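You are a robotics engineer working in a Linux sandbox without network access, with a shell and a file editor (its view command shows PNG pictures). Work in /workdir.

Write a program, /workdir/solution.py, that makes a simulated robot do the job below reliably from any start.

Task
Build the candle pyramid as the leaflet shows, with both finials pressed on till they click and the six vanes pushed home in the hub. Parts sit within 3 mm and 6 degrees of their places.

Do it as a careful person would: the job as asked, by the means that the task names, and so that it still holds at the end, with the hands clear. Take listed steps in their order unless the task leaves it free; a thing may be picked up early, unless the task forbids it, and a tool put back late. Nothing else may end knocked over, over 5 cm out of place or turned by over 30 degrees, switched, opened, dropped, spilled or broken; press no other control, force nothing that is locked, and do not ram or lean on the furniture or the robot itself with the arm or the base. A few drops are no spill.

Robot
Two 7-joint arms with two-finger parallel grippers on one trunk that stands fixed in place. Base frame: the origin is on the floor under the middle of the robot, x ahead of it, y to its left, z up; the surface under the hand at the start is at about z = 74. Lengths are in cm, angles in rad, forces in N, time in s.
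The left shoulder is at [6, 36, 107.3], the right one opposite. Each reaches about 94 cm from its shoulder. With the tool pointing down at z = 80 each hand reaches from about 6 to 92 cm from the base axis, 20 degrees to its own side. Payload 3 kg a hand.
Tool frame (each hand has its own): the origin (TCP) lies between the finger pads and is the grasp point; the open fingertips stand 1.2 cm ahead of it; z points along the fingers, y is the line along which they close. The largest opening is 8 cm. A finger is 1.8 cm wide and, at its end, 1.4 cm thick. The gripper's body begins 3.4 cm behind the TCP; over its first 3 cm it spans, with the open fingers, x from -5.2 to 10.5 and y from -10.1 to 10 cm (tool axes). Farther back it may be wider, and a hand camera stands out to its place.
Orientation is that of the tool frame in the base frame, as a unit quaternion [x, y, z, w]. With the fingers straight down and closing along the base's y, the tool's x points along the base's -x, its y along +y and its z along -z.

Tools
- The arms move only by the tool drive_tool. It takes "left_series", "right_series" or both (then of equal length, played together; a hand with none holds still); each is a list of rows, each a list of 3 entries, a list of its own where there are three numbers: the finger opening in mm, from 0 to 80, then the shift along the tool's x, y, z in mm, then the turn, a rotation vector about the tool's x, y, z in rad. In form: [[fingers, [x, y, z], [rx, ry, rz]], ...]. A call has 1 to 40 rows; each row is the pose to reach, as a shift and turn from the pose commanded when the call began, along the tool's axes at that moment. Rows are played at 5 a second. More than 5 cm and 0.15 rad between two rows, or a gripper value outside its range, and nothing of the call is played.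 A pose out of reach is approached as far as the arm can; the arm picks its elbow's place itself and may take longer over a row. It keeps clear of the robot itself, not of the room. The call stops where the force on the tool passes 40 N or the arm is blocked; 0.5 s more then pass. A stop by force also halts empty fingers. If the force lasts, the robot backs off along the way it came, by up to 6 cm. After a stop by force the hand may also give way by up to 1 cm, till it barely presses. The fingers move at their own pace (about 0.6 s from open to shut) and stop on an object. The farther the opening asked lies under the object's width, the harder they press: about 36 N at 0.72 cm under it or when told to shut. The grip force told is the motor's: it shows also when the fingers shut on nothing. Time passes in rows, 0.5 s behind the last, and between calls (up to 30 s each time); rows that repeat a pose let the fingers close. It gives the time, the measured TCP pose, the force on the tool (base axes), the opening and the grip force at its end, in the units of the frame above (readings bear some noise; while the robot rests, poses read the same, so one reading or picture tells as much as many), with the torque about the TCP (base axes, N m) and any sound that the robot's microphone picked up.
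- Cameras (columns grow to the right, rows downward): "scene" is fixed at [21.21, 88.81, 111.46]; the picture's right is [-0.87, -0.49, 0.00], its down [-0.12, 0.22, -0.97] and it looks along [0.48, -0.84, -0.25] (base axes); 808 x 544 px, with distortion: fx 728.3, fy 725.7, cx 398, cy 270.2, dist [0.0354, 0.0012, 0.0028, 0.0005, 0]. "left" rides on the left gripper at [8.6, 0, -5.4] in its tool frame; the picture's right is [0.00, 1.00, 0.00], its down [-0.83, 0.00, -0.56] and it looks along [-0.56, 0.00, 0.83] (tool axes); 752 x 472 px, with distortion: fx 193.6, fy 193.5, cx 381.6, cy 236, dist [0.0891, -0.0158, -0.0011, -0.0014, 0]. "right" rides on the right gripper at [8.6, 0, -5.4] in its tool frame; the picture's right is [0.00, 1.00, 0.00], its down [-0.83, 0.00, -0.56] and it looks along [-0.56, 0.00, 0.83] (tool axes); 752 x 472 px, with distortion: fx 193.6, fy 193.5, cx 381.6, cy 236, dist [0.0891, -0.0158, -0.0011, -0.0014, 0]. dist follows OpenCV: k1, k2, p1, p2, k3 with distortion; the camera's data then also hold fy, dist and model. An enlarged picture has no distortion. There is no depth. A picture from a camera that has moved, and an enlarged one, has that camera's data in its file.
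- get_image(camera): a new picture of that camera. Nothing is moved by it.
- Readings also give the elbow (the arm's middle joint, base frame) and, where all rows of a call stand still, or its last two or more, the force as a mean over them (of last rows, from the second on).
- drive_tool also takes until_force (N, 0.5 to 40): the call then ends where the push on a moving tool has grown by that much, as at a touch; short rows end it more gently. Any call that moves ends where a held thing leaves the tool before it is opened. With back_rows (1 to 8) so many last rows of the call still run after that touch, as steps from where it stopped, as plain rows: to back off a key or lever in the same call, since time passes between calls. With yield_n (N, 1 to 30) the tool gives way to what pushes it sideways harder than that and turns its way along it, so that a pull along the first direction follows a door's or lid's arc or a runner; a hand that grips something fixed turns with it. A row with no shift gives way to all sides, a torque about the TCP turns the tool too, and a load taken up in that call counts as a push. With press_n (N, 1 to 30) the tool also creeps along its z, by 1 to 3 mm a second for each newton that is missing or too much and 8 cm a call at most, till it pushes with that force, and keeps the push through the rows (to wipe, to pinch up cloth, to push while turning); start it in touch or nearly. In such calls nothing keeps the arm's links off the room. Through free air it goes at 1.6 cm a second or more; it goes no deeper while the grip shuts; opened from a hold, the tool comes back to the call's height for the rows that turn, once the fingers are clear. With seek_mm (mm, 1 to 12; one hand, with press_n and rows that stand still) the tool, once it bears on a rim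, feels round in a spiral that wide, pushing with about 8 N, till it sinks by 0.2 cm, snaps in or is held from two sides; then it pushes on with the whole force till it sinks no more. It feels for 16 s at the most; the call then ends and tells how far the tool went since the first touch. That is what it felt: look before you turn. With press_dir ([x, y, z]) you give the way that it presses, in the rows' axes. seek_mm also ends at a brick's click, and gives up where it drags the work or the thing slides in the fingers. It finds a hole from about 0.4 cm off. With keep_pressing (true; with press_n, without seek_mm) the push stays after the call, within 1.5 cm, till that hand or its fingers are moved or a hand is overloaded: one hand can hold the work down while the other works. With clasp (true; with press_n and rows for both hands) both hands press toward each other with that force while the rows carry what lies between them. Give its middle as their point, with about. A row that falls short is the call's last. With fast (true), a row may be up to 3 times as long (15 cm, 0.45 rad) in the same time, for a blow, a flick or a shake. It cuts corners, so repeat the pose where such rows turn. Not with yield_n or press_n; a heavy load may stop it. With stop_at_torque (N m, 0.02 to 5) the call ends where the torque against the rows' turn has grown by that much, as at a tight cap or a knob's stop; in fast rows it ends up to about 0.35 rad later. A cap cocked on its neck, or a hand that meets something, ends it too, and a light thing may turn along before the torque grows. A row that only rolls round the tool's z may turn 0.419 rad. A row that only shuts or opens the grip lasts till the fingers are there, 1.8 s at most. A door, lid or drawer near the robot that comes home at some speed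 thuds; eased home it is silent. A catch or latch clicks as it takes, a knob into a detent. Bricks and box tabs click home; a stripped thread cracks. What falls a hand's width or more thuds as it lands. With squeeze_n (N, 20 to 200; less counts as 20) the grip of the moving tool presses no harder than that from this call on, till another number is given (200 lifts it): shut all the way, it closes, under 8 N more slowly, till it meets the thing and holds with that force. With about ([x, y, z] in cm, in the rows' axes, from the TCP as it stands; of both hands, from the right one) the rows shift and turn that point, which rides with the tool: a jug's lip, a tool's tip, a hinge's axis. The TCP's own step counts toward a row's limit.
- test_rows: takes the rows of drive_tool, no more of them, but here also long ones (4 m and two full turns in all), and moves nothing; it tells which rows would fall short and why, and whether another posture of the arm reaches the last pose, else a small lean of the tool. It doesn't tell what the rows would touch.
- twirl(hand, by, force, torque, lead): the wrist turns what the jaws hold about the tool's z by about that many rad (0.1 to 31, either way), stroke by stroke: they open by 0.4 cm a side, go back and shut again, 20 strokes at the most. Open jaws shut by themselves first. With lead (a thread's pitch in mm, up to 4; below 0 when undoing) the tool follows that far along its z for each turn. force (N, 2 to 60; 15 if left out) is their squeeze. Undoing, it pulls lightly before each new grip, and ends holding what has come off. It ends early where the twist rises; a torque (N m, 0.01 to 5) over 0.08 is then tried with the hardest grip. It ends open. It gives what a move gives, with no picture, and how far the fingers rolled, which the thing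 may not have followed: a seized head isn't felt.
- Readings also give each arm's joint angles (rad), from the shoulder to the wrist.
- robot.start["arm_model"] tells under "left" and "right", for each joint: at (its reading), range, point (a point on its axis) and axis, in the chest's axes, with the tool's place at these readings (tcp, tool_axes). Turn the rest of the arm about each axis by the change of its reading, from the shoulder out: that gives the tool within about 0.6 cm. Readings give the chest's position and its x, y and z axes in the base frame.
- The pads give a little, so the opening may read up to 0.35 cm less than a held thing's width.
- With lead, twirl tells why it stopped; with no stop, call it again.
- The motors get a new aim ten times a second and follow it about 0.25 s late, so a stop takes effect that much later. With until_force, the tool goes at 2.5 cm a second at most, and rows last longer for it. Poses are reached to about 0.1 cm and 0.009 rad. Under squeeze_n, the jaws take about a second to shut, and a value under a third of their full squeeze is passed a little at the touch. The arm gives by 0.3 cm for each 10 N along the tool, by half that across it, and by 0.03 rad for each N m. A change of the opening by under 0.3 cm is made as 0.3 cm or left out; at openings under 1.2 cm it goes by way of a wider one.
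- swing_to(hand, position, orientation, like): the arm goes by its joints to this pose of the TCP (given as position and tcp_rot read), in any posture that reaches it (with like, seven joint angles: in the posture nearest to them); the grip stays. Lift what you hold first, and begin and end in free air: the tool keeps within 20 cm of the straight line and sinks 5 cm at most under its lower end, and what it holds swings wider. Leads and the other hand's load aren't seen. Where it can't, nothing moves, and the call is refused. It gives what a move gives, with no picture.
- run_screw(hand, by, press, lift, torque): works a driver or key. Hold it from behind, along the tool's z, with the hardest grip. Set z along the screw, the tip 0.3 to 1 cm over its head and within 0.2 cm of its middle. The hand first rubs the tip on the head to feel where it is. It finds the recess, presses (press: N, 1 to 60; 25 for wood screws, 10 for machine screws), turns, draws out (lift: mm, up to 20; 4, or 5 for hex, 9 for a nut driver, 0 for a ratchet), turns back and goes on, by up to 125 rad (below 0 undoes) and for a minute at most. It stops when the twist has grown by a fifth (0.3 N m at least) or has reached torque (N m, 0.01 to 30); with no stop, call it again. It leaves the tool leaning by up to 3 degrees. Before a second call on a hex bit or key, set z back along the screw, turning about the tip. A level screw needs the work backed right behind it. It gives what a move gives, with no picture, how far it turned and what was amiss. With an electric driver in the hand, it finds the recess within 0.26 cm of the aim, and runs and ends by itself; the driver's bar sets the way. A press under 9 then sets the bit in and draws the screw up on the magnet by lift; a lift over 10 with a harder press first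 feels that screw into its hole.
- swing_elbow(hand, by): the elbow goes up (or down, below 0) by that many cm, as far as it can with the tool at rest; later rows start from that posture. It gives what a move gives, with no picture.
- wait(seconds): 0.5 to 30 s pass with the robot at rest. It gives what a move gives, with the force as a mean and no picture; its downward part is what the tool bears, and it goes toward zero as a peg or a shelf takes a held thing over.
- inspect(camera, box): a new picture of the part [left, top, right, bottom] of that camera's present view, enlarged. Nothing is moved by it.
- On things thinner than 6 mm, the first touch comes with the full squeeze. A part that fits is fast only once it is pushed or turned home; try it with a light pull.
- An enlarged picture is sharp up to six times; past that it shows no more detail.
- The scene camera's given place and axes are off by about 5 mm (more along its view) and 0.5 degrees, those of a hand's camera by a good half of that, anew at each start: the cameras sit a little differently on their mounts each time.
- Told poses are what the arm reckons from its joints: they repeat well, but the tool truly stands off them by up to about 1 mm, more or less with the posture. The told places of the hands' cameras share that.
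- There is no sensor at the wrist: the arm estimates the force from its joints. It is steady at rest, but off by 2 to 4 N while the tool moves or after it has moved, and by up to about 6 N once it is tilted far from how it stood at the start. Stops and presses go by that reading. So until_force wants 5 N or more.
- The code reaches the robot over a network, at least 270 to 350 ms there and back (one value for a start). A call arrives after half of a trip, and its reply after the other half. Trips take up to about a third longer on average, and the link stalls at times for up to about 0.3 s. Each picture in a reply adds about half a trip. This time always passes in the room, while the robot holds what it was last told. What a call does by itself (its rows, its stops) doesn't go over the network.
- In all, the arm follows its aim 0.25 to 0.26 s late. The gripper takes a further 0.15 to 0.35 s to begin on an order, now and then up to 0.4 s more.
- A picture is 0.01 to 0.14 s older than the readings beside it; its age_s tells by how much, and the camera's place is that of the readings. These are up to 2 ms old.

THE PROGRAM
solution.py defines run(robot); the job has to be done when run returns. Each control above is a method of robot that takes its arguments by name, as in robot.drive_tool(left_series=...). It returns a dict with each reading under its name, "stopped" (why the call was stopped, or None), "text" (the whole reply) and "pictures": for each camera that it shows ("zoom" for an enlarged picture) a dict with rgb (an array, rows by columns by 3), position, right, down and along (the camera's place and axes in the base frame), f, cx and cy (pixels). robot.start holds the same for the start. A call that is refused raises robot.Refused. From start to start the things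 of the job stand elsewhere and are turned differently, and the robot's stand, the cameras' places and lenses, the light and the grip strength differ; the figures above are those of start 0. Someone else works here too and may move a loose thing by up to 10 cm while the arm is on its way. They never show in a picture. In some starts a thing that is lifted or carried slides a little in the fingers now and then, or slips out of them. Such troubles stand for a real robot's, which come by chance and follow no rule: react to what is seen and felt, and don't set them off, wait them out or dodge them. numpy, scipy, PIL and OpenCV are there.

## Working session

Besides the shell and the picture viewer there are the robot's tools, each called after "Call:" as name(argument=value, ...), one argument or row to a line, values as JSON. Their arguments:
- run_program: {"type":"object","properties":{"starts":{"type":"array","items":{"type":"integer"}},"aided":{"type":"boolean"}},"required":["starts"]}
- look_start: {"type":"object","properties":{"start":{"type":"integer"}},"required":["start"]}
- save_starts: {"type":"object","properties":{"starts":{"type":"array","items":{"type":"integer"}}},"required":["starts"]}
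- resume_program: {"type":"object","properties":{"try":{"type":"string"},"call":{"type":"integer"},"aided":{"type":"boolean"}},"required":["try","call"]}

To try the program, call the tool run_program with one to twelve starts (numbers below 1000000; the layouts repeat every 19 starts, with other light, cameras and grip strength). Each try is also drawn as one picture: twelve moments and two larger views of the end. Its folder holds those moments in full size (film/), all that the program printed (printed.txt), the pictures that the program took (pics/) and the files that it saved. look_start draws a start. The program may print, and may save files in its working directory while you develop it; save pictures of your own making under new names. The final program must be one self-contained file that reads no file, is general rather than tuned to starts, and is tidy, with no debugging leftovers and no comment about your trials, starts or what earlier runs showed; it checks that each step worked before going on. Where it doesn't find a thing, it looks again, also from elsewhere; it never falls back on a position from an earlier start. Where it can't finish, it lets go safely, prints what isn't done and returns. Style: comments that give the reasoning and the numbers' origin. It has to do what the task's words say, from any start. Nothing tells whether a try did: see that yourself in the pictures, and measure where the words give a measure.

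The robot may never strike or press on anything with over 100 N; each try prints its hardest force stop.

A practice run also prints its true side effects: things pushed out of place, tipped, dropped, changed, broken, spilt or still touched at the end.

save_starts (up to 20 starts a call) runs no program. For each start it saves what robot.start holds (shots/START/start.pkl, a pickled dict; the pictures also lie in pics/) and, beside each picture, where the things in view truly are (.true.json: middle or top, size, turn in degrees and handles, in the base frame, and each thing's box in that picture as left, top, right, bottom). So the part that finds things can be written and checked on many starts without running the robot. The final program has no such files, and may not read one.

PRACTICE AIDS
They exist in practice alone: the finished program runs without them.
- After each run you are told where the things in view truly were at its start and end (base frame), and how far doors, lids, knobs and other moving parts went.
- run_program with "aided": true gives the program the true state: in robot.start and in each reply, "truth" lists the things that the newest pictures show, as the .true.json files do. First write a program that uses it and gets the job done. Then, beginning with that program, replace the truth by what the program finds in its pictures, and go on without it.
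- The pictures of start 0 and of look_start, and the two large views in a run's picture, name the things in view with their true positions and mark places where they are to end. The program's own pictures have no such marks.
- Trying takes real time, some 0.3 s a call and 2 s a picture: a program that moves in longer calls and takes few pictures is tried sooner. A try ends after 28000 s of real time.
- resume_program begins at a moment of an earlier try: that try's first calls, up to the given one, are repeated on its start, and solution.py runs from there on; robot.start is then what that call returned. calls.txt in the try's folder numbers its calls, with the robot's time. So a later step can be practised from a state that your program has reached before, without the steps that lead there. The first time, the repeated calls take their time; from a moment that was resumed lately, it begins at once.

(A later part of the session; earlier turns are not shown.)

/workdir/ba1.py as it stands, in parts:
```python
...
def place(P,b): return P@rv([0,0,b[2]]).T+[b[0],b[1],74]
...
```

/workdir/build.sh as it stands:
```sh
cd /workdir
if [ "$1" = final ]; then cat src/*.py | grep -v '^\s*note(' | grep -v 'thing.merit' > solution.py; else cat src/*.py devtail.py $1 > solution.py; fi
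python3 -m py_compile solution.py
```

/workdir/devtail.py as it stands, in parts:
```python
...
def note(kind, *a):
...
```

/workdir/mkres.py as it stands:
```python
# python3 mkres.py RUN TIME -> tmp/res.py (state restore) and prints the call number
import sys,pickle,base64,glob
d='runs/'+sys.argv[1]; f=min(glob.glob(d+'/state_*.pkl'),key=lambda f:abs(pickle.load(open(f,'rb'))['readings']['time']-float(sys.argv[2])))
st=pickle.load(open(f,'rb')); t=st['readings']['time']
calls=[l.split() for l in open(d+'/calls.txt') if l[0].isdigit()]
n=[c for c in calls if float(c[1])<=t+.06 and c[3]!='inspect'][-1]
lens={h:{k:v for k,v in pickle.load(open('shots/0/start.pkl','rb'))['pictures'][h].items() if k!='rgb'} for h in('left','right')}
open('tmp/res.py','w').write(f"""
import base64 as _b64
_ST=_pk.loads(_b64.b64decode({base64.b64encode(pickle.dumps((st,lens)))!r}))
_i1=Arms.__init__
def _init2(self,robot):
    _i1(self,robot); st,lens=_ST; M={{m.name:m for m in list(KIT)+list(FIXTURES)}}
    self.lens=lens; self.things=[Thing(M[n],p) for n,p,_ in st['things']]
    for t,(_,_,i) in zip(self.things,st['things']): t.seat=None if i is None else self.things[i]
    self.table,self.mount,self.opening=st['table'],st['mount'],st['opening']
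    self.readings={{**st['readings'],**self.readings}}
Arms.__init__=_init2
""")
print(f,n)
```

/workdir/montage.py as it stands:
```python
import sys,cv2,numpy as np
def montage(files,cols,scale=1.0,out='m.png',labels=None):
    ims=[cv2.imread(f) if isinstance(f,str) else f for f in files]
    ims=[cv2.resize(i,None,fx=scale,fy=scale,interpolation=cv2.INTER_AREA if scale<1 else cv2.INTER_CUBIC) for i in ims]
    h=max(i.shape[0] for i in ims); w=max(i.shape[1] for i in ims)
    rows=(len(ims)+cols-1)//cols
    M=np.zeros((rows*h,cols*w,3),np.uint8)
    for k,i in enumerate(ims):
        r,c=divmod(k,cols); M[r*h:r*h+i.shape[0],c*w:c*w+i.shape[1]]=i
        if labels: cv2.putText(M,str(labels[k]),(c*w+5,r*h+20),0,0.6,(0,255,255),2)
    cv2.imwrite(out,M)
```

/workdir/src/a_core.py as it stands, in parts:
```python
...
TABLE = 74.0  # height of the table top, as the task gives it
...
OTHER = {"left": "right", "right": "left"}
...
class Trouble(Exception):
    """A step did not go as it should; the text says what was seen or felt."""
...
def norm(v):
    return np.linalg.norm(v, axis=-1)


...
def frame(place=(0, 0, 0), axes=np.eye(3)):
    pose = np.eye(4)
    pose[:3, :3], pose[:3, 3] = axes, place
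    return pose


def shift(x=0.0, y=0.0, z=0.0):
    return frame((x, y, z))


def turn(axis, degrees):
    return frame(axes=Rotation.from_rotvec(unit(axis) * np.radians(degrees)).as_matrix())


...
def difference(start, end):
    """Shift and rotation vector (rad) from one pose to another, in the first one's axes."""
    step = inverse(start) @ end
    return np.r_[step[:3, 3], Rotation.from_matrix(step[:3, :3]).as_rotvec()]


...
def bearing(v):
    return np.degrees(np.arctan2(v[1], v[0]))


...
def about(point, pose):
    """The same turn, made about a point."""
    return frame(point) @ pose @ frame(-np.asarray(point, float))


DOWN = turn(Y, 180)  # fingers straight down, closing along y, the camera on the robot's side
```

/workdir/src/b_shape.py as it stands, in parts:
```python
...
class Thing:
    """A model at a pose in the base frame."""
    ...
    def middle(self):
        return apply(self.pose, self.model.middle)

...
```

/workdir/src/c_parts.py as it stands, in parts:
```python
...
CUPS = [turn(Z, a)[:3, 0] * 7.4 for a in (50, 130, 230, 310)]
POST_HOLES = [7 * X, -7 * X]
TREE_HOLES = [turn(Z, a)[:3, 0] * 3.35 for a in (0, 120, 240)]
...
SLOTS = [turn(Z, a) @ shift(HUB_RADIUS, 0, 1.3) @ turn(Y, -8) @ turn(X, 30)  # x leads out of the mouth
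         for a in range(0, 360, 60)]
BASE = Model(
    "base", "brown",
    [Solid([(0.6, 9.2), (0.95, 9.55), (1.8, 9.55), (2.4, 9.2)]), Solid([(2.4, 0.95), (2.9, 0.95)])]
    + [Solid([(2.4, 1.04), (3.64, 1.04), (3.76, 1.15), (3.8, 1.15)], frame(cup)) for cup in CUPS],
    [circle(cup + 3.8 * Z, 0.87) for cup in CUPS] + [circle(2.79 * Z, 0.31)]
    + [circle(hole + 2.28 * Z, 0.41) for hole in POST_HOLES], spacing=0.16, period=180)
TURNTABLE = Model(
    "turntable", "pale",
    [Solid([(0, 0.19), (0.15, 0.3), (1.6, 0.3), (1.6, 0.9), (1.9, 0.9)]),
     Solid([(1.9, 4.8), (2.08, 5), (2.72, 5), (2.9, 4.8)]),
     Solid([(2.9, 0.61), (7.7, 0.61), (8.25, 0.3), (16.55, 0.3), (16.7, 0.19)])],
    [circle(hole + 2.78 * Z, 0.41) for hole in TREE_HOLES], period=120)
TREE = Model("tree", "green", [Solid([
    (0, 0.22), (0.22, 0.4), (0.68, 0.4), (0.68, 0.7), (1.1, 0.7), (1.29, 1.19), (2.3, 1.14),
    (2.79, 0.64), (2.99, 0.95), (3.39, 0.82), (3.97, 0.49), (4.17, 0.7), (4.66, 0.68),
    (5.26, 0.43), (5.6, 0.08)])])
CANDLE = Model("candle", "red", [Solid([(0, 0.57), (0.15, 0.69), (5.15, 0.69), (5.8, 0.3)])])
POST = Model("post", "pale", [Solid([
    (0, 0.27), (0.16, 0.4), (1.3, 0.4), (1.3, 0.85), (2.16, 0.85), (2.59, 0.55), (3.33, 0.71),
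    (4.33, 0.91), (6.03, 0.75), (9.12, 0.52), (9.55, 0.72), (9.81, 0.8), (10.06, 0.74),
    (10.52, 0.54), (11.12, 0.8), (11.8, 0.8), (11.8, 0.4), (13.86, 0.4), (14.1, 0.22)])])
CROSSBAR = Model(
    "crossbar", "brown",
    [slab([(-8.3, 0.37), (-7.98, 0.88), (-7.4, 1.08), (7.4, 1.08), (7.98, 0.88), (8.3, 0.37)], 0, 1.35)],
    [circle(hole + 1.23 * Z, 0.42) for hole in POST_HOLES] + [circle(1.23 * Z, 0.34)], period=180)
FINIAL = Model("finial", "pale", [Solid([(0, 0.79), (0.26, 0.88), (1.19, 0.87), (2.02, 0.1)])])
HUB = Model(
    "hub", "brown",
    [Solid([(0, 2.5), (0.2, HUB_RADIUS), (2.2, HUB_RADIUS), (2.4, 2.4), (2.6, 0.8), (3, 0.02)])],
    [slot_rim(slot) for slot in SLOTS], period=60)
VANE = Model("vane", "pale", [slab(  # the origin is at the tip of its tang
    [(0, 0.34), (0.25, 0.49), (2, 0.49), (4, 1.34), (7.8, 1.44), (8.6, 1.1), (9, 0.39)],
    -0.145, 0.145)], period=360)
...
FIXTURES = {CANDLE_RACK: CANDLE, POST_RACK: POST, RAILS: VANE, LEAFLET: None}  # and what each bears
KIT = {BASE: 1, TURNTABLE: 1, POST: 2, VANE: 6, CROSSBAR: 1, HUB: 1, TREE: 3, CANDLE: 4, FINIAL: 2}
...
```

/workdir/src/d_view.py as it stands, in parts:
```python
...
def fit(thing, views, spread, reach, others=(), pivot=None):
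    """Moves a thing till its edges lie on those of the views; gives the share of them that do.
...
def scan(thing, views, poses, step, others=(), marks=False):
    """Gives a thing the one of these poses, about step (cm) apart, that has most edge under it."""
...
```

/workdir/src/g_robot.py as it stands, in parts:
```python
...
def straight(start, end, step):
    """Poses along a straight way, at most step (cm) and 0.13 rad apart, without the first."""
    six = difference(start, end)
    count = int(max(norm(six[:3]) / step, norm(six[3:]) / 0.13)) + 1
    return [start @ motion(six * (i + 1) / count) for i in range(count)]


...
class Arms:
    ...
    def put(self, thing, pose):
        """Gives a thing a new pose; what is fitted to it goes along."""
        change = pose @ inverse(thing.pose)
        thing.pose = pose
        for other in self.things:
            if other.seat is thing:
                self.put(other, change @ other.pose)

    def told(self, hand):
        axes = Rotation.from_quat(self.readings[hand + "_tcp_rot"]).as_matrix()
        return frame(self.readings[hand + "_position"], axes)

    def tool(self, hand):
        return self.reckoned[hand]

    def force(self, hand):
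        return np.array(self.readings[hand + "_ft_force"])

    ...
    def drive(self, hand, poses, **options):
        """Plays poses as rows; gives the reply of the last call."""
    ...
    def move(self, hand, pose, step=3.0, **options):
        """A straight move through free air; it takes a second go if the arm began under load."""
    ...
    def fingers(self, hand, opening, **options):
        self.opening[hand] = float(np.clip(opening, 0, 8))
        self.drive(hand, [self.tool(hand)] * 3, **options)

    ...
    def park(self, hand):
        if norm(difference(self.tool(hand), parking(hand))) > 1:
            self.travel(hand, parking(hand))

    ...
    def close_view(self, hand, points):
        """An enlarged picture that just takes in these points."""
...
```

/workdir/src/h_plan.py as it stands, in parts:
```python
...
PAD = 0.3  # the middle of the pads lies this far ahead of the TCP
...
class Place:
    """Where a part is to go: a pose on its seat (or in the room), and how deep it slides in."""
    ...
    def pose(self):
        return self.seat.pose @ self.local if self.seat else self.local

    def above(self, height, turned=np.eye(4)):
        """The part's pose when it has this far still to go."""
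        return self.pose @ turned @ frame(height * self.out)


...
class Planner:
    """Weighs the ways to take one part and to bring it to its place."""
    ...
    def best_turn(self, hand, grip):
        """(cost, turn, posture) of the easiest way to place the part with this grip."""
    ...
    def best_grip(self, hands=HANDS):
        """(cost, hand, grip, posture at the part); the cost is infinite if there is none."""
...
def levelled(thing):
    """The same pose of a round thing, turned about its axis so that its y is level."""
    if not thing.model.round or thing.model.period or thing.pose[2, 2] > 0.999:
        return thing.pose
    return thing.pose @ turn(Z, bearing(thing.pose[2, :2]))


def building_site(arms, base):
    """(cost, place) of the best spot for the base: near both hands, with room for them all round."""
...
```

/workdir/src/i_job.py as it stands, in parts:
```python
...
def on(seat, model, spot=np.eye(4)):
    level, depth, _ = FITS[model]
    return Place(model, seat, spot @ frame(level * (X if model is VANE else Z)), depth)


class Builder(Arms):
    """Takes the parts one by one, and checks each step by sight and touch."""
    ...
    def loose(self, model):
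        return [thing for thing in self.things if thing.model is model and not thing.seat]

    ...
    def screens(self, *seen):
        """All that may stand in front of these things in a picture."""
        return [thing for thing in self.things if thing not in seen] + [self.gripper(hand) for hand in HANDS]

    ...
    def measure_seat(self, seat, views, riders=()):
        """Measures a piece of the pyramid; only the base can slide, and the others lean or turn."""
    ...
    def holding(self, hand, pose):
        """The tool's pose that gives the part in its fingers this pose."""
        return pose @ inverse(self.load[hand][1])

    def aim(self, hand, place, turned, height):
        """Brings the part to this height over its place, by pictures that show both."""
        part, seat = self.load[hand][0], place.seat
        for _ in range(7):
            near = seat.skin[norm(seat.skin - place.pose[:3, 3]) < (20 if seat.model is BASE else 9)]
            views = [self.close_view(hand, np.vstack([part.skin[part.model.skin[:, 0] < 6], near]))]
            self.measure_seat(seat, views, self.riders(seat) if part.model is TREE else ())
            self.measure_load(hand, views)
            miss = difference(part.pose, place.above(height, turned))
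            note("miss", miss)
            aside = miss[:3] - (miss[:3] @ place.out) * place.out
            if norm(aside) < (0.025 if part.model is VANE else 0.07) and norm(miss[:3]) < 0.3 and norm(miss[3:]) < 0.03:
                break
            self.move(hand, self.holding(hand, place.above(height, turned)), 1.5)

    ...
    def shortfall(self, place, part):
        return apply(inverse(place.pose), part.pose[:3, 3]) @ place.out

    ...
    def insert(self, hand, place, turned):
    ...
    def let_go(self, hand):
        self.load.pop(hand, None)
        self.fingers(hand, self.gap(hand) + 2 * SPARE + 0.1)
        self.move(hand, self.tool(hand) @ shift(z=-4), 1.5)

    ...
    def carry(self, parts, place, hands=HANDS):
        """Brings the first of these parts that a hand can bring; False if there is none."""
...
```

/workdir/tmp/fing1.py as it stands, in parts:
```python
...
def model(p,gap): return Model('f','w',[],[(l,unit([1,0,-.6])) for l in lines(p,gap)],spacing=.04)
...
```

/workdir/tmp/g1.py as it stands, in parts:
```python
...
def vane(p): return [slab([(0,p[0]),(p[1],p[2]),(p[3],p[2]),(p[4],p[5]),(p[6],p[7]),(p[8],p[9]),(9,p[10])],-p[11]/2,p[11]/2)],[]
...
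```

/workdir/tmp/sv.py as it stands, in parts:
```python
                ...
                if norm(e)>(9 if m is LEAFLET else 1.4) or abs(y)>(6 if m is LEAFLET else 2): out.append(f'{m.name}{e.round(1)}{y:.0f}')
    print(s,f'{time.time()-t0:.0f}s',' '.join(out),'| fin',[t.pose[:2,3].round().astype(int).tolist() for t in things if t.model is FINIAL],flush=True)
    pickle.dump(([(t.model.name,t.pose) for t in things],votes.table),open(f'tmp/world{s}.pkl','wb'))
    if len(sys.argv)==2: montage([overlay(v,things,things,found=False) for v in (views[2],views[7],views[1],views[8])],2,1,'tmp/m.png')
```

```bash
cd /workdir; cut -c1-170 runs/015_start3/dev.txt | grep -v ' load \| STOP drive_tool drive<insert\| gap '
```

```text
696 plan hub [51.8 -0.4 92.1] 6.9 left [0.06 0.11 2.62] pitch -25
704 seat #1 hub 0.96 [-0.03 -0.1  -0.01] [-0.1 -0.1  1.6]
711 turn 5.33 [0. 0. 0.] [0. 0. 0.] None [-0.  1.  1.] [-1.  2.  0.]
711 seat #2 hub 0.94 [-0.09 -0.02 -0.01] [-0.1  0.1 -0.3]
711 plan vane [ 58.3 -18.   75.3] 5.9 right [ 5.7  -0.    0.66] pitch -30
718 look #3 vane 0.98 [-0.04  0.03  0.04] [-0.3 -0.   0. ]
730 seat #5 hub 0.96 [0.09 0.09 0.07] [ 0.1  0.1 -0. ]
730 miss [-1.86  0.01  0.02] [-0.1  0.2  0. ]
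732 seat #7 hub 0.97 [-0.01  0.01  0.01] [ 0.  0. -0.]
732 miss [ 0.06 -0.02 -0.02] [ 0.  -0.2  0.2]
735 down 0.00 None [1. 1. 0.] [-1.  0. -2.]
738 push -0.45 None [-5. 12.  3.] [  5. -13.   0.]
740 relax -0.40 None [-3. 10.  3.] [ 3. -9. -1.]
741 relax -0.12 None [-3.  6.  3.] [ 2. -6. -1.]
742 relax -0.22 None [-1.  4.  2.] [ 1. -3. -3.]
745 look #9 vane 0.41 [ 0.05 -1.03  0.05] [ 1.  -0.2  2.3]
745 look #10 vane 0.99 [-0.01 -0.18  0.15] [5.6 2.5 0.9]
745 rest [-0.04 -0.03  0.03] [-0.1  5.3 -2.2]
750 plan hub [51.7 -0.4 92.1] 6.7 left [ 0.13 -0.    2.62] pitch -25
760 seat #11 hub 0.72 [-0.08 -0.04 -0.08] [2.1 0.8 0.6]
766 turn -1.29 [0. 0. 0.] [0. 0. 0.] None [-0. -0. -1.] [-0.  2.  1.]
766 seat #12 hub 0.92 [ 0.05 -0.02 -0.01] [ 0.1 -0.1 -0. ]
766 depth 0.22 [ 0.12 -0.   -0.  ] [-0.6 -0.2  0.3]
766 plan vane [ 58.3 -23.   75.3] 5.8 right [ 5.7  -0.    0.66] pitch -30
774 look #13 vane 0.98 [-0.06  0.02  0.06] [-0.1 -0.  -0.2]
783 REFUSED swing_to it found no way there; nothing moved
792 seat #15 hub 0.99 [0.04 0.05 0.04] [ 0.   0.1 -0.1]
792 miss [-1.72  0.02 -0.04] [ 0.2 -0.3 -0. ]
794 seat #17 hub 0.98 [ 0.   -0.02 -0.  ] [0. 0. 0.]
794 miss [-0.01  0.    0.03] [-0.3 -0.1 -0. ]
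796 seat #19 hub 0.99 [0.01 0.05 0.  ] [-0.   0.  -0.1]
796 miss [-0.05 -0.05 -0.05] [-0.3 -0.2 -0.1]
797 seat #21 hub 1.00 [ 0.   -0.02  0.02] [0.  0.  0.1]
797 miss [0.04 0.07 0.03] [0.5 0.3 0.2]
799 seat #23 hub 0.98 [-0.02 -0.   -0.01] [ 0.   0.  -0.1]
799 miss [-0.03 -0.03 -0.05] [-0.3 -0.1 -0.1]
800 seat #25 hub 0.98 [ 0.02  0.   -0.02] [-0.   0.   0.1]
800 miss [ 0.09 -0.04  0.11] [0.  0.5 0.1]
802 seat #27 hub 0.98 [-0.    0.01 -0.02] [ 0.  -0.  -0.2]
802 miss [-0.06 -0.05 -0.06] [ 0.2 -0.5 -0.2]
806 down 0.00 None [-1.  1. -2.] [-0.  0.  2.]
809 push -0.47 None [ 7.  8. -1.] [-8. -9.  5.]
810 relax -0.09 None [3. 7. 0.] [-4. -5.  4.]
812 relax -0.18 None [ 1.  5. -1.] [-2. -2.  2.]
814 look #29 vane 0.58 [-0.31 -0.38  0.03] [ 0.5 -0.9  0.1]
814 look #30 vane 0.99 [-0.15 -0.16  0.2 ] [ 2.5 -2.3  0.4]
814 rest [0.06 0.04 0.06] [ 0.5  3.1 -1.4]
820 plan hub [51.8 -0.5 92.1] 7.4 left [ 0.06 -0.11  2.62] pitch -25
827 seat #31 hub 0.60 [-0.07 -0.04  0.03] [ 0.5 -1.7  1.5]
835 turn 39.50 [0. 0. 0.] [0. 0. 0.] None [-1. -0.  1.] [ 1.  2. -0.]
835 seat #32 hub 0.93 [-0.01  0.04 -0.02] [-0.  -0.  -0.9]
835 depth 0.30 [-0.51 -0.   -0.  ] [ 1.1  1.3 -1.4]
835 depth 0.22 [0.18 0.   0.  ] [-0.1 -0.1  1. ]
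835 plan vane [ 58.3 -28.   75.3] 5.7 right [ 5.7  -0.    0.66] pitch -30
842 look #33 vane 0.99 [-0.06  0.05  0.07] [ 0.6 -0.1 -0.1]
854 REFUSED swing_to it found no way there; nothing moved
863 seat #35 hub 1.00 [0.08 0.06 0.02] [-0.   0.2 -0.1]
863 miss [-1.8  -0.08 -0.03] [-0.4 -0.5  0.3]
865 seat #37 hub 0.99 [ 0.02  0.01 -0.01] [-0. -0.  0.]
865 miss [-0.05 -0.02  0.05] [ 0.1 -0.2  0. ]
866 seat #39 hub 0.97 [0.04 0.04 0.  ] [ 0.  -0.  -0.3]
866 miss [ 0.01  0.01 -0.05] [ 0.1  0.1 -0.5]
868 seat #41 hub 0.99 [-0.02 -0.02  0.01] [-0.   0.   0.2]
868 miss [0.05 0.01 0.02] [-0.4  0.1  0.5]
871 down 0.00 None [-1. -0. -1.] [0. 2. 1.]
874 push -0.61 None [10.  6. -2.] [-11.  -7.   6.]
875 relax -0.20 None [ 6.  4. -0.] [-6. -2.  2.]
876 relax -0.00 None [2. 3. 0.] [-3. -1.  0.]
879 look #43 vane 0.50 [-0.61 -0.1   0.07] [-0.1 -1.  -0. ]
879 look #44 vane 0.93 [-0.05  0.01  0.14] [ 1.8 -3.8 -1.3]
879 rest [0.05 0.03 0.04] [ 0.4  2.9 -3.1]
885 plan hub [51.8 -0.4 92.1] 7.5 left [-0.06 -0.11  2.62] pitch -25
892 seat #45 hub 0.50 [-0.07 -0.13 -0.02] [-0.   0.1  0.9]
901 turn 59.38 [0. 0. 0.] [0. 0. 0.] None [-2. -0.  0.] [-1.  2.  0.]
901 seat #46 hub 0.93 [-0.01  0.08  0.02] [-0.5 -0.  -1.1]
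901 depth 0.56 [ 0.16 -0.01  0.  ] [-0.   0.9 -0.7]
901 depth 0.20 [-0.02 -0.    0.  ] [-0.1 -0.2 -0.1]
901 depth 0.38 [-0.48 -0.   -0.  ] [ 1.   1.2 -1.5]
901 plan vane [ 58.3 -33.   75.3] 5.8 right [ 5.7  -0.    0.66] pitch -30
908 look #47 vane 1.00 [-0.05  0.02  0.07] [ 0.7 -0.2 -0.1]
915 REFUSED swing_to it found no way there; nothing moved
921 REFUSED swing_to it found no way there; nothing moved
921 REFUSED swing_to it found no way there; nothing moved
925 REFUSED swing_to it found no way there; nothing moved
929 end 815.10 19.99
```

```bash
cd /workdir; export OMP_NUM_THREADS=1; cat > tmp/x1.py <<'E'
def _insert(self, hand, place, turned):
    part = self.load[hand][0]; out = place.pose[:3, 0]; hl = OTHER[hand]
    self.aim(hand, place, turned, place.depth + 0.25)
    self.drive(hand, straight(self.tool(hand), self.holding(hand, place.pose), 0.25), until_force=8)
    def step(d, n, tag):
        for _ in range(n):
            r = self.drive(hand, [frame(-d * out) @ self.tool(hand)] * 3)
            note(tag, float(self.shortfall(place, part)) if hand in self.load else 0.0, float(self.force(hand) @ out), float(self.force(hl) @ out), float(self.told(hl)[:3, 3] @ out), [l for l in r["text"].split("\n") if "heard" in l])
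    def look(tag):
        views = [self.close_view(hand, np.vstack([part.skin, place.seat.skin]))]
        self.measure_seat(place.seat, views); seen = Thing(VANE, place.pose)
        scan(seen, views, [place.pose @ about(0.7 * X, turn(Y, a) @ turn(Z, b)) for a in range(-2, 8) for b in range(-5, 3)], 0.15, self.screens(part))
        share = fit(seen, views, (0.3, 0.03, 0.03, 1, 2, 2), 0.3, self.screens(part), place.pose @ shift(x=0.7))
        note(tag, share, difference(place.pose, seen.pose)); part.pose = seen.pose
    step(0.25, 7, "in"); step(-0.25, 7, "out")
    step(0.25, 3, "in")
    self.let_go(hand); look("rest1")
    behind = place.pose @ shift(x=10.6) @ turn(Y, 4) @ turn(Z, 180) @ DOWN @ shift(z=-PAD)
    self.move(hand, behind @ shift(z=-4)); self.fingers(hand, 0); self.move(hand, behind)
    step(0.6, 1, "end"); step(0.3, 7, "end"); step(-0.5, 5, "back")
    self.move(hand, behind @ shift(z=-4)); look("rest2")
    raise Trouble("test over")
Builder.insert = _insert
E
python3 mkres.py 011_start3 696; cat tmp/res.py tmp/x1.py > tmp/r2.py; bash build.sh tmp/r2.py
```

```text
runs/011_start3/state_end.pkl ['454', '695.6', 's', 'drive_tool']
```

Call:
resume_program(
  try="011_start3",
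  call=454,
)

```text
start 3: the program ran to its end; ended at 799 s after 73 calls; force stops 0; side effects: pyramid hub is still touched; picture: runs/016_start3/film.png
truly, at the start (base frame, cm): candle pyramid base middle [51.7, -0.5, 75.9], turned -133.0 degrees; pyramid turntable middle [73.4, 8.0, 82.3], turned 54.0 degrees; little green tree middle [48.9, 37.9, 76.8], turned -50.0 degrees; little green tree middle [84.4, 12.5, 76.8], turned -140.0 degrees; little green tree middle [81.1, 38.1, 76.8], turned -103.0 degrees; red candle middle [56.4, 33.0, 77.7], turned -90.0 degrees; red candle middle [56.4, 28.0, 77.7], turned -90.0 degrees; red candle middle [56.4, 23.0, 77.7], turned -90.0 degrees; red candle middle [56.4, 18.0, 77.7], turned -90.0 degrees; pale pyramid post middle [73.5, 30.0, 82.5], turned -90.0 degrees; pale pyramid post middle [73.5, 35.0, 82.5], turned -90.0 degrees; pyramid crossbar middle [72.7, -29.5, 74.7], turned 169.0 degrees; fan hub middle [77.9, -17.7, 75.2], turned -70.0 degrees; fan vane middle [58.3, -18.0, 75.4], turned 0.0 degrees; fan vane middle [58.3, -23.0, 75.4], turned 0.0 degrees; fan vane middle [58.3, -28.0, 75.4], turned 0.0 degrees
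truly, at the end (base frame, cm): candle pyramid base middle [51.7, -0.4, 75.9], turned -133.0 degrees; pyramid turntable middle [51.6, -0.3, 83.7], turned -19.0 degrees; little green tree middle [50.6, -3.5, 80.2], turned 161.0 degrees; little green tree middle [54.9, 0.3, 80.2], turned 114.0 degrees; little green tree middle [49.5, 2.1, 80.2], turned 6.0 degrees; red candle middle [50.8, 6.9, 79.3], turned 53.0 degrees; red candle middle [59.1, -0.8, 79.3], turned 39.0 degrees; red candle middle [44.3, 0.0, 79.3], turned -90.0 degrees; red candle middle [52.6, -7.7, 79.3], turned -53.0 degrees; pale pyramid post middle [56.4, 4.8, 82.2], turned -3.0 degrees; pale pyramid post middle [46.9, -5.5, 82.2], turned 97.0 degrees; pyramid crossbar middle [51.6, -0.3, 87.6], turned -133.0 degrees; fan hub middle [51.6, -0.2, 91.8], turned -4.0 degrees; fan vane middle [54.1, -5.4, 91.8], turned -63.0 degrees; fan vane middle [58.3, -23.0, 75.4], turned 0.0 degrees; fan vane middle [58.3, -28.0, 75.4], turned 0.0 degrees
Not done: test over
```

```bash
cd /workdir; cut -c1-170 runs/016_start3/dev.txt | grep -v ' load \|FORCE\| gap '
```

```text
696 plan hub [51.8 -0.4 92.1] 6.9 left [0.06 0.11 2.62] pitch -25
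704 seat #1 hub 0.96 [-0.03 -0.09 -0.01] [-0.1 -0.1  1.6]
711 turn 5.33 [0. 0. 0.] [0. 0. 0.] None [-0.  1.  0.] [-1.  2.  0.]
711 seat #2 hub 0.95 [-0.04  0.   -0.  ] [-0.   0.1  0.1]
711 plan vane [ 58.3 -18.   75.3] 5.8 right [ 5.7  -0.    0.66] pitch -30
718 look #3 vane 0.98 [-0.05  0.03  0.04] [-0.4 -0.  -0. ]
731 seat #5 hub 0.97 [0.08 0.09 0.04] [ 0.2  0.2 -0.1]
731 miss [-1.72  0.11 -0.04] [-0.1  0.  -0.3]
733 seat #7 hub 0.97 [-0.04  0.03  0.01] [ 0.  -0.  -0.1]
733 miss [-0.03 -0.06 -0.05] [ 0.  -0.2  0.3]
734 seat #9 hub 0.98 [ 0.01 -0.02  0.02] [-0.   0.   0.1]
734 miss [0.01 0.01 0.06] [0.  0.3 0.2]
736 seat #11 hub 0.96 [ 0.02 -0.03 -0.01] [-0.  -0.   0.1]
736 miss [ 0.01  0.01 -0.04] [-0.1  0.1 -0.1]
738 seat #13 hub 0.98 [-0.01  0.05 -0.01] [ 0.  -0.  -0.4]
738 miss [-0.04 -0.01 -0.05] [-0.  -0.5 -0.2]
739 seat #15 hub 0.97 [ 0.   -0.    0.06] [0.  0.  0.2]
739 miss [-0.02  0.02  0.09] [-0.   0.3  0.1]
741 seat #17 hub 0.98 [ 0.   -0.04 -0.04] [-0.   0.   0.2]
741 miss [ 0.09 -0.03 -0.03] [0.  0.4 0.3]
746 in -0.25 0.27 -2.67 32.43 []
747 in -0.23 4.35 -6.13 32.31 []
749 in -0.48 6.93 -9.18 32.23 []
750 in -0.39 9.37 -11.08 32.17 []
752 in -0.64 12.99 -13.40 32.09 []
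753 in -0.59 15.78 -16.73 32.02 []
755 in -0.84 16.50 -16.77 31.97 []
757 out -0.59 12.84 -14.20 32.05 []
758 out -0.64 10.17 -11.86 32.14 []
759 out -0.39 7.15 -9.06 32.21 []
761 out -0.47 4.07 -6.14 32.29 []
762 out -0.22 1.15 -4.09 32.38 []
764 out -0.25 -2.81 -0.31 32.52 []
765 out -0.00 -3.03 -0.35 32.50 []
766 in -0.25 -2.19 -0.35 32.50 []
768 in -0.50 0.41 -2.94 32.41 []
769 in -0.47 4.51 -6.34 32.31 []
772 seat #19 hub 0.96 [-0.06  0.13  0.01] [ 0.6  0.2 -0.4]
772 rest1 0.98 [0.02 0.01 0.05] [-0.1  3.5 -1.5]
780 end 0.00 -0.22 -2.26 32.49 []
782 end 0.00 4.15 -4.27 32.40 []
783 end 0.00 7.41 -7.10 32.31 []
785 end 0.00 12.05 -9.42 32.21 []
786 end 0.00 15.82 -11.96 32.08 []
788 end 0.00 18.69 -13.26 32.02 []
789 end 0.00 21.71 -15.82 31.96 []
790 end 0.00 25.84 -18.48 31.89 []
792 back 0.00 18.08 -15.04 32.01 []
793 back 0.00 11.41 -11.39 32.16 []
794 back 0.00 4.06 -6.94 32.33 []
796 back 0.00 -1.90 -0.53 32.50 []
797 back 0.00 -1.81 -0.49 32.49 []
799 seat #20 hub 0.93 [-0.05  0.07  0.05] [1.2 1.2 0.1]
799 rest2 0.98 [-0.13 -0.03  0.09] [0.  7.  3.3]
799 end 392.73 5.28
```

```bash
cd /workdir; export OMP_NUM_THREADS=1; cat > tmp/x1.py <<'E'
def _truth(self, hand):
    r = self.robot.inspect(camera=hand, box=[0, 0, 752, 472]); t = r.get("truth"); t = t["things"] if isinstance(t, dict) else t
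    return [(x["name"][-6:], x["centre"], x["yaw"], x["tilt"]) for x in t if x["name"] in ("fan hub", "candle pyramid base") or x["name"] == "fan vane" and x["centre"][2] > 85]
def _insert(self, hand, place, turned):
    part = self.load[hand][0]
    for y, z in ((0, .07), (0, -.07), (0, .14), (0, -.14), (.2, 0), (0, .22), (0, 0)):
        off = shift(0, y, z)
        self.aim(hand, place, off, place.depth + 0.25)
        note("before", y, z, difference(place.pose, part.pose), _truth(self, hand))
        r = self.drive(hand, straight(self.tool(hand), self.holding(hand, place.above(0.7, off)), 0.15), until_force=8)
        note("after", _truth(self, hand), r)
        if y or z: self.move(hand, self.holding(hand, place.above(place.depth + 0.5)), 0.3)
    r = self.drive(hand, straight(self.tool(hand), self.holding(hand, place.above(-0.2)), 0.15), until_force=8)
    note("home", _truth(self, hand), r); self.let_go(hand); note("free", _truth(self, hand))
    raise Trouble("test over")
Builder.insert = _insert
def _fit(self, hub):
    self.park("right")
    place = min([on(hub, VANE, s) for s in SLOTS], key=lambda p: abs(bearing(p.pose[:3, 0]) + 75))
    self.carry([min(self.loose(VANE), key=lambda vane: norm(vane.middle - hub.middle))], place, ["right"])
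Builder.fit_vane = _fit
E
sed -i 's/(0.025 if part.model is VANE/(0.04 if part.model is VANE/' src/i_job.py; cat tmp/res.py tmp/x1.py > tmp/r2.py; bash build.sh tmp/r2.py
```

```text
(no output)
```

Call:
resume_program(
  try="011_start3",
  call=454,
  aided=true,
)

```text
start 3: the program ran to its end; ended at 794 s after 90 calls; force stops 0; side effects: none; picture: runs/017_start3/film.png
truly, at the start (base frame, cm): candle pyramid base middle [51.7, -0.5, 75.9], turned -133.0 degrees; pyramid turntable middle [73.4, 8.0, 82.3], turned 54.0 degrees; little green tree middle [48.9, 37.9, 76.8], turned -50.0 degrees; little green tree middle [84.4, 12.5, 76.8], turned -140.0 degrees; little green tree middle [81.1, 38.1, 76.8], turned -103.0 degrees; red candle middle [56.4, 33.0, 77.7], turned -90.0 degrees; red candle middle [56.4, 28.0, 77.7], turned -90.0 degrees; red candle middle [56.4, 23.0, 77.7], turned -90.0 degrees; red candle middle [56.4, 18.0, 77.7], turned -90.0 degrees; pale pyramid post middle [73.5, 30.0, 82.5], turned -90.0 degrees; pale pyramid post middle [73.5, 35.0, 82.5], turned -90.0 degrees; pyramid crossbar middle [72.7, -29.5, 74.7], turned 169.0 degrees; fan hub middle [77.9, -17.7, 75.2], turned -70.0 degrees; fan vane middle [58.3, -18.0, 75.4], turned 0.0 degrees; fan vane middle [58.3, -23.0, 75.4], turned 0.0 degrees; fan vane middle [58.3, -28.0, 75.4], turned 0.0 degrees
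truly, at the end (base frame, cm): candle pyramid base middle [51.7, -0.5, 75.9], turned -133.0 degrees; pyramid turntable middle [51.7, -0.5, 83.6], turned -13.0 degrees; little green tree middle [51.0, -3.7, 80.2], turned 167.0 degrees; little green tree middle [54.9, 0.5, 80.2], turned 120.0 degrees; little green tree middle [49.3, 1.8, 80.2], turned 12.0 degrees; red candle middle [50.8, 6.9, 79.3], turned 53.0 degrees; red candle middle [59.1, -0.8, 79.3], turned 39.0 degrees; red candle middle [44.3, -0.1, 79.3], turned -90.0 degrees; red candle middle [52.6, -7.8, 79.3], turned -53.0 degrees; pale pyramid post middle [56.5, 4.7, 82.2], turned -3.0 degrees; pale pyramid post middle [46.9, -5.6, 82.2], turned 97.0 degrees; pyramid crossbar middle [51.7, -0.5, 87.6], turned -133.0 degrees; fan hub middle [51.7, -0.5, 91.8], turned -11.0 degrees; fan vane middle [53.4, -6.0, 91.8], turned -73.0 degrees; fan vane middle [58.3, -23.0, 75.4], turned 0.0 degrees; fan vane middle [58.3, -28.0, 75.4], turned 0.0 degrees
Not done: test over
```

```bash
cd /workdir; cut -c1-230 runs/017_start3/dev.txt | grep -v ' load \|FORCE\| gap \| seat \| miss '
```

```text
698 plan vane [ 58.3 -18.   75.3] 5.0 right [ 5.7  -0.    0.66] pitch -30
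706 look #1 vane 0.99 [-0.05  0.04  0.05] [-0.4  0.   0. ]
719 before 0 0.07 [1.72 0.01 0.07] [-0.2 -0.1  0.2] [('d base', [51.7, -0.5, 75.9], -133.0, 0), ('an hub', [51.7, -0.4, 91.8], -14.0, 0), ('n vane', [53.8, -7.6, 92.6], -74.0, 31)]
723 after [('d base', [51.7, -0.5, 75.9], -133.0, 0), ('an hub', [51.7, -0.5, 91.8], -14.0, 0), ('n vane', [53.5, -6.7, 92.4], -74.0, 31)] None [-1.  0. -0.] [ 1.  2. -2.]
735 before 0 -0.07 [ 1.72  0.   -0.07] [-0.1  0.1 -0.3] [('d base', [51.7, -0.5, 75.9], -133.0, 0), ('an hub', [51.7, -0.5, 91.8], -14.0, 0), ('n vane', [53.8, -7.6, 92.5], -74.0, 31)]
738 after [('d base', [51.7, -0.5, 75.9], -133.0, 0), ('an hub', [51.7, -0.5, 91.8], -13.0, 2), ('n vane', [53.5, -6.6, 92.3], -74.0, 31)] None [-0. -0.  1.] [ 0.  1. -2.]
745 before 0 0.14 [1.75 0.03 0.11] [-0.1 -0.1  0.1] [('d base', [51.7, -0.5, 75.9], -133.0, 0), ('an hub', [51.7, -0.5, 91.8], -13.0, 1), ('n vane', [53.8, -7.6, 92.5], -73.0, 31)]
749 after [('d base', [51.7, -0.5, 75.9], -133.0, 0), ('an hub', [51.7, -0.4, 91.8], -15.0, 1), ('n vane', [53.5, -6.7, 92.4], -73.0, 31)] None [-0.  0.  1.] [-1.  2. -1.]
753 before 0 -0.14 [ 1.69  0.03 -0.12] [ 0.   0.3 -0.1] [('d base', [51.7, -0.5, 75.9], -133.0, 0), ('an hub', [51.7, -0.4, 91.8], -15.0, 1), ('n vane', [53.7, -7.6, 92.6], -75.0, 31)]
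756 after [('d base', [51.7, -0.5, 75.9], -133.0, 0), ('an hub', [51.7, -0.3, 91.8], -14.0, 2), ('n vane', [53.4, -6.7, 92.4], -75.0, 31)] None [-1. -0.  1.] [-1.  2.  1.]
761 before 0.20 0 [ 1.7   0.19 -0.02] [-0.2 -0.1  0.2] [('d base', [51.7, -0.5, 75.9], -133.0, 0), ('an hub', [51.7, -0.5, 91.8], -14.0, 2), ('n vane', [53.9, -7.6, 92.4], -74.0, 30)]
765 after [('d base', [51.7, -0.5, 75.9], -133.0, 0), ('an hub', [51.7, -0.4, 91.8], -12.0, 1), ('n vane', [53.6, -6.7, 92.3], -74.0, 31)] None [-1.  0.  1.] [ 1.  1. -1.]
777 before 0 0.22 [ 1.65 -0.01  0.19] [-0.2  0.1 -0.3] [('d base', [51.7, -0.5, 75.9], -133.0, 0), ('an hub', [51.7, -0.4, 91.8], -12.0, 0), ('n vane', [53.9, -7.5, 92.7], -72.0, 31)]
780 after [('d base', [51.7, -0.5, 75.9], -133.0, 0), ('an hub', [51.7, -0.5, 91.8], -14.0, 2), ('n vane', [53.6, -6.6, 92.6], -72.0, 31)] None [-1. -0.  1.] [ 1.  1. -2.]
784 before 0 0 [ 1.69 -0.01 -0.02] [ 0.2 -0.1 -0.1] [('d base', [51.7, -0.5, 75.9], -133.0, 0), ('an hub', [51.7, -0.5, 91.8], -14.0, 2), ('n vane', [53.7, -7.6, 92.7], -74.0, 32)]
788 after [('d base', [51.7, -0.5, 75.9], -133.0, 0), ('an hub', [51.7, -0.5, 91.8], -12.0, 0), ('n vane', [53.5, -6.6, 92.6], -74.0, 32)] None [ 1. -0.  0.] [ 0.  2. -2.]
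790 home [('d base', [51.7, -0.5, 75.9], -133.0, 0), ('an hub', [51.6, -0.3, 91.8], -13.0, 1), ('n vane', [53.3, -5.8, 92.5], -74.0, 32)] None [ 1. -0.  0.] [ 1.  1. -1.]
794 free [('d base', [51.7, -0.5, 75.9], -133.0, 0), ('an hub', [51.7, -0.5, 91.8], -11.0, 2), ('n vane', [53.4, -6.0, 91.8], -73.0, 30)]
794 end 192.30 6.81
```

```bash
cd /workdir; export OMP_NUM_THREADS=1
cat tmp/svall.sh; cat tmp/sv.py 2>/dev/null | head -40; (bash tmp/svall.sh > tmp/svall.out 2>&1 &)
```

```text
export OMP_NUM_THREADS=1; cd /workdir
python3 tmp/sv.py 0 1 2 3 4 5 6 7 8 > tmp/o1.txt 2>&1 & python3 tmp/sv.py 9 10 12 13 14 15 16 17 18 > tmp/o2.txt 2>&1; wait; cat tmp/o1.txt tmp/o2.txt | cut -c1-330
import sys; sys.path.insert(0,'/workdir')
from dev import *
def fingers(gap):
    L=[]
    for s in (1,-1):
        for a,b in (((.835,.947,.89),(.835,.947,-.36)),((.835,1.442,.84),(.835,1.442,-.31)),((.835,.15,1.05),(.835,1.1,1.05)),((.7,.803,-.51),(-.75,.803,-.51)),((-.835,.1,-.51),(-.835,.6,-.51)),((.94,1.578,-.66),(.94,2.444,-1.96)),((.94,2.555,-2.26),(.94,2.555,-2.96)),((-.99,.884,-.61),(-.99,1.436,-1.66))):
            L.append((np.array([a,b])+(0,gap/2,0))*(1,s,1))
    L.append(np.array([(1.35,-5,-3.345),(1.35,5,-3.345)]))
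    return Model('f','w',[],[(l,unit([1,0,-.6])) for l in L],spacing=.04)
F8=fingers(7.99)
NAME={'base':BASE,'turntable':TURNTABLE,'tree':TREE,'candle':CANDLE,'post':POST,'crossbar':CROSSBAR,'hub':HUB,'vane':VANE}
def getviews(s):
    d=glob.glob(f'runs/00[78]_start{s}')[0]; sh=[x for x in load_run(d) if x['pic']['f']<300]; views=[]; T={}
    for h in HANDS:
        xs=[x for x in sh if x['hand']==h]; vs=[View(x['pic'],NOM) for x in xs]
        t=Thing(F8,np.eye(4)); slide(t,vs[:3],(.9,.7,.9),.15); fit(t,vs,(.5,.5,.5,.3,.3,.3),.2); M=inverse(t.pose)@NOM; vs=[]
        for x in xs:
            tool=x['told']@inverse(NOM); v=View(x['pic'],tool@M); v.blind=handmask(v,tool,8.); vs.append(v)
        tc=table_chroma(vs)
        for v in vs: v.colours=classify(v,tc)
        views+=vs
    for x in sh[::-1]:
        for t in x['truth']:
            if not any(u['name']==t['name'] and norm(np.subtract(u['centre'],t['centre']))<2.5 for u in T.values()): T[len(T)]=t
    return views,list(T.values())
if __name__=='__main__':
  for s in map(int,sys.argv[1:]):
    views,truth=getviews(s); t0=time.time(); votes=Votes(views); things=[]; out=[]
    find_all(votes,things)
    for m in list(KIT)+list(FIXTURES):
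        f=[t for t in things if t.model is m]; n=KIT.get(m,1)
        if len(f)<n: out.append(f'MISSING {m.name} {len(f)}/{n};')
        if f and m in KIT and min(t.merit for t in f)<.5: out.append(f'{m.name} {min(t.merit for t in f):.2f}')
    for t in truth:
        m=NAME[t['name'].split()[-1]]; c=[u for u in things if u.model is m]
        mid=lambda u: apply(u.pose,m.middle if m is not BASE else 1.9*Z)
        if not c: continue
        u=min(c,key=lambda u:norm(mid(u)-t['centre'])); e=norm(mid(u)-t['centre']); tl=angle(u.pose[:3,2],Z)-t['tilt']
        ye=(bearing(u.pose[:3,0])-t['yaw']+m.period/2)%m.period-m.period/2 if m in(BASE,CROSSBAR,VANE) else 0
        if e>.45 or abs(tl)>6 or abs(ye)>4: out.append(f"OFF {m.name} e={e:.1f} t{tl:.0f} y{ye:.0f};")
```

```bash
cd /workdir; export OMP_NUM_THREADS=1; sleep 200; cat tmp/svall.out; pgrep -f sv.py; cat > tmp/pl.py <<'E'
import sys; sys.path.insert(0,'/workdir')
from dev import *
import dev
dev.note=lambda *a:None
M={m.name:m for m in list(KIT)+list(FIXTURES)}
class R: pass
def world(s):
    r=R(); r.start=pickle.load(open(f'shots/{s}/start.pkl','rb')); b=Builder(r)
    W,b.table=pickle.load(open(f'tmp/world{s}.pkl','rb')); b.things=[Thing(M[n],p) for n,p in W]; return b
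def dry(s,stop=None):
    b=world(s); out=[]; t0=time.time()
    def fill(place):
        for part in sorted(b.loose(place.model),key=lambda p:norm(p.middle-place.pose[:3,3])):
            part.pose=levelled(part); P=Planner(b,part,place); cost,hand,grip,q=P.best_grip()
            if hand: break
        if stop and hand is None and part.model is stop: raise Trouble(b,part,place)
        if hand is None: out.append(f'!!{part.model.name}{part.middle[:2].round()}'+(str(round(bearing(place.pose[:3,0]))) if part.model is VANE else '')); turned=np.eye(4)
        else:
            turned=P.best_turn(hand,grip)[1]; pitch=np.degrees(np.arctan2(grip[2,0],-grip[2,2]))
            out.append(f'{part.model.name[:2]}{hand[0].upper()}{cost:.0f}'+(f'/{pitch:.0f}' if abs(pitch)>1 and round(pitch)!=-30 else ''))
        b.put(part,place.above(0,turned)); part.seat=place.seat; return part
    base=b.loose(BASE)[0]; site=building_site(b,base)
    if site is not None: fill(Place(BASE,None,shift(*site,TABLE),turns=range(0,360,20)))
    tt=fill(on(base,TURNTABLE,turn(Z,90)))
    for h in TREE_HOLES: fill(on(tt,TREE,frame(h)))
    for c in CUPS: fill(on(base,CANDLE,frame(c)))
    posts=[fill(on(base,POST,frame(h))) for h in POST_HOLES]; fill(on(base,CROSSBAR))
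    for p in posts: fill(on(p,FINIAL))
    hub=fill(on(tt,HUB,turn(Z,30)))
    for sl in SLOTS: fill(on(hub,VANE,sl))
    print(s,f'{time.time()-t0:.0f}s',base.pose[:2,3].round(),' '.join(out),flush=True)
if __name__=='__main__':
  for s in map(int,sys.argv[1:]): dry(s)
E
cat > tmp/plall.sh <<'E'
export OMP_NUM_THREADS=1; cd /workdir
python3 tmp/pl.py 0 1 2 3 4 5 6 7 8 > tmp/o1.txt 2>&1 & python3 tmp/pl.py 9 10 12 13 14 15 16 17 18 > tmp/o2.txt 2>&1; wait; cat tmp/o1.txt tmp/o2.txt | cut -c1-330
E
```

```text
0 11s  | fin [[50, -7], [48, -43]]
1 16s  | fin [[55, -42], [81, -22]]
2 18s OFF candle e=0.7 t0 y0; | fin [[43, -28], [39, -29]]
3 8s  | fin [[71, -5], [79, -6]]
4 13s  | fin [[73, -50], [84, -35]]
5 7s tree 0.49 | fin [[59, 14], [65, -25]]
6 11s  | fin [[45, -27], [71, -19]]
7 12s  | fin [[89, -19], [89, -30]]
8 9s  | fin [[67, -30], [71, -39]]
9 8s  | fin [[50, -8], [70, -27]]
10 9s vane rails[-0.  2.]-0 | fin [[71, -10], [85, 4]]
12 9s vane rails[-0.1 -2.8]0 | fin [[43, -21], [67, -29]]
13 11s candle 0.46 OFF candle e=0.8 t0 y0; OFF candle e=0.8 t0 y0; | fin [[44, -27], [62, -35]]
14 25s  | fin [[49, 4], [82, -4]]
15 7s  | fin [[61, -31], [66, -24]]
16 14s  | fin [[62, -26], [67, -43]]
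17 26s OFF turntable e=1.2 t0 y0; | fin [[70, -25], [74, -4]]
18 16s candle 0.48 vane rails[0.1 2.2]0 | fin [[61, -37], [53, -41]]
```

```bash
cd /workdir; bash tmp/plall.sh
```

```text
Still running in the background as job /tmp/bash_jobs.1000/f842965369df (pid 5538).
```

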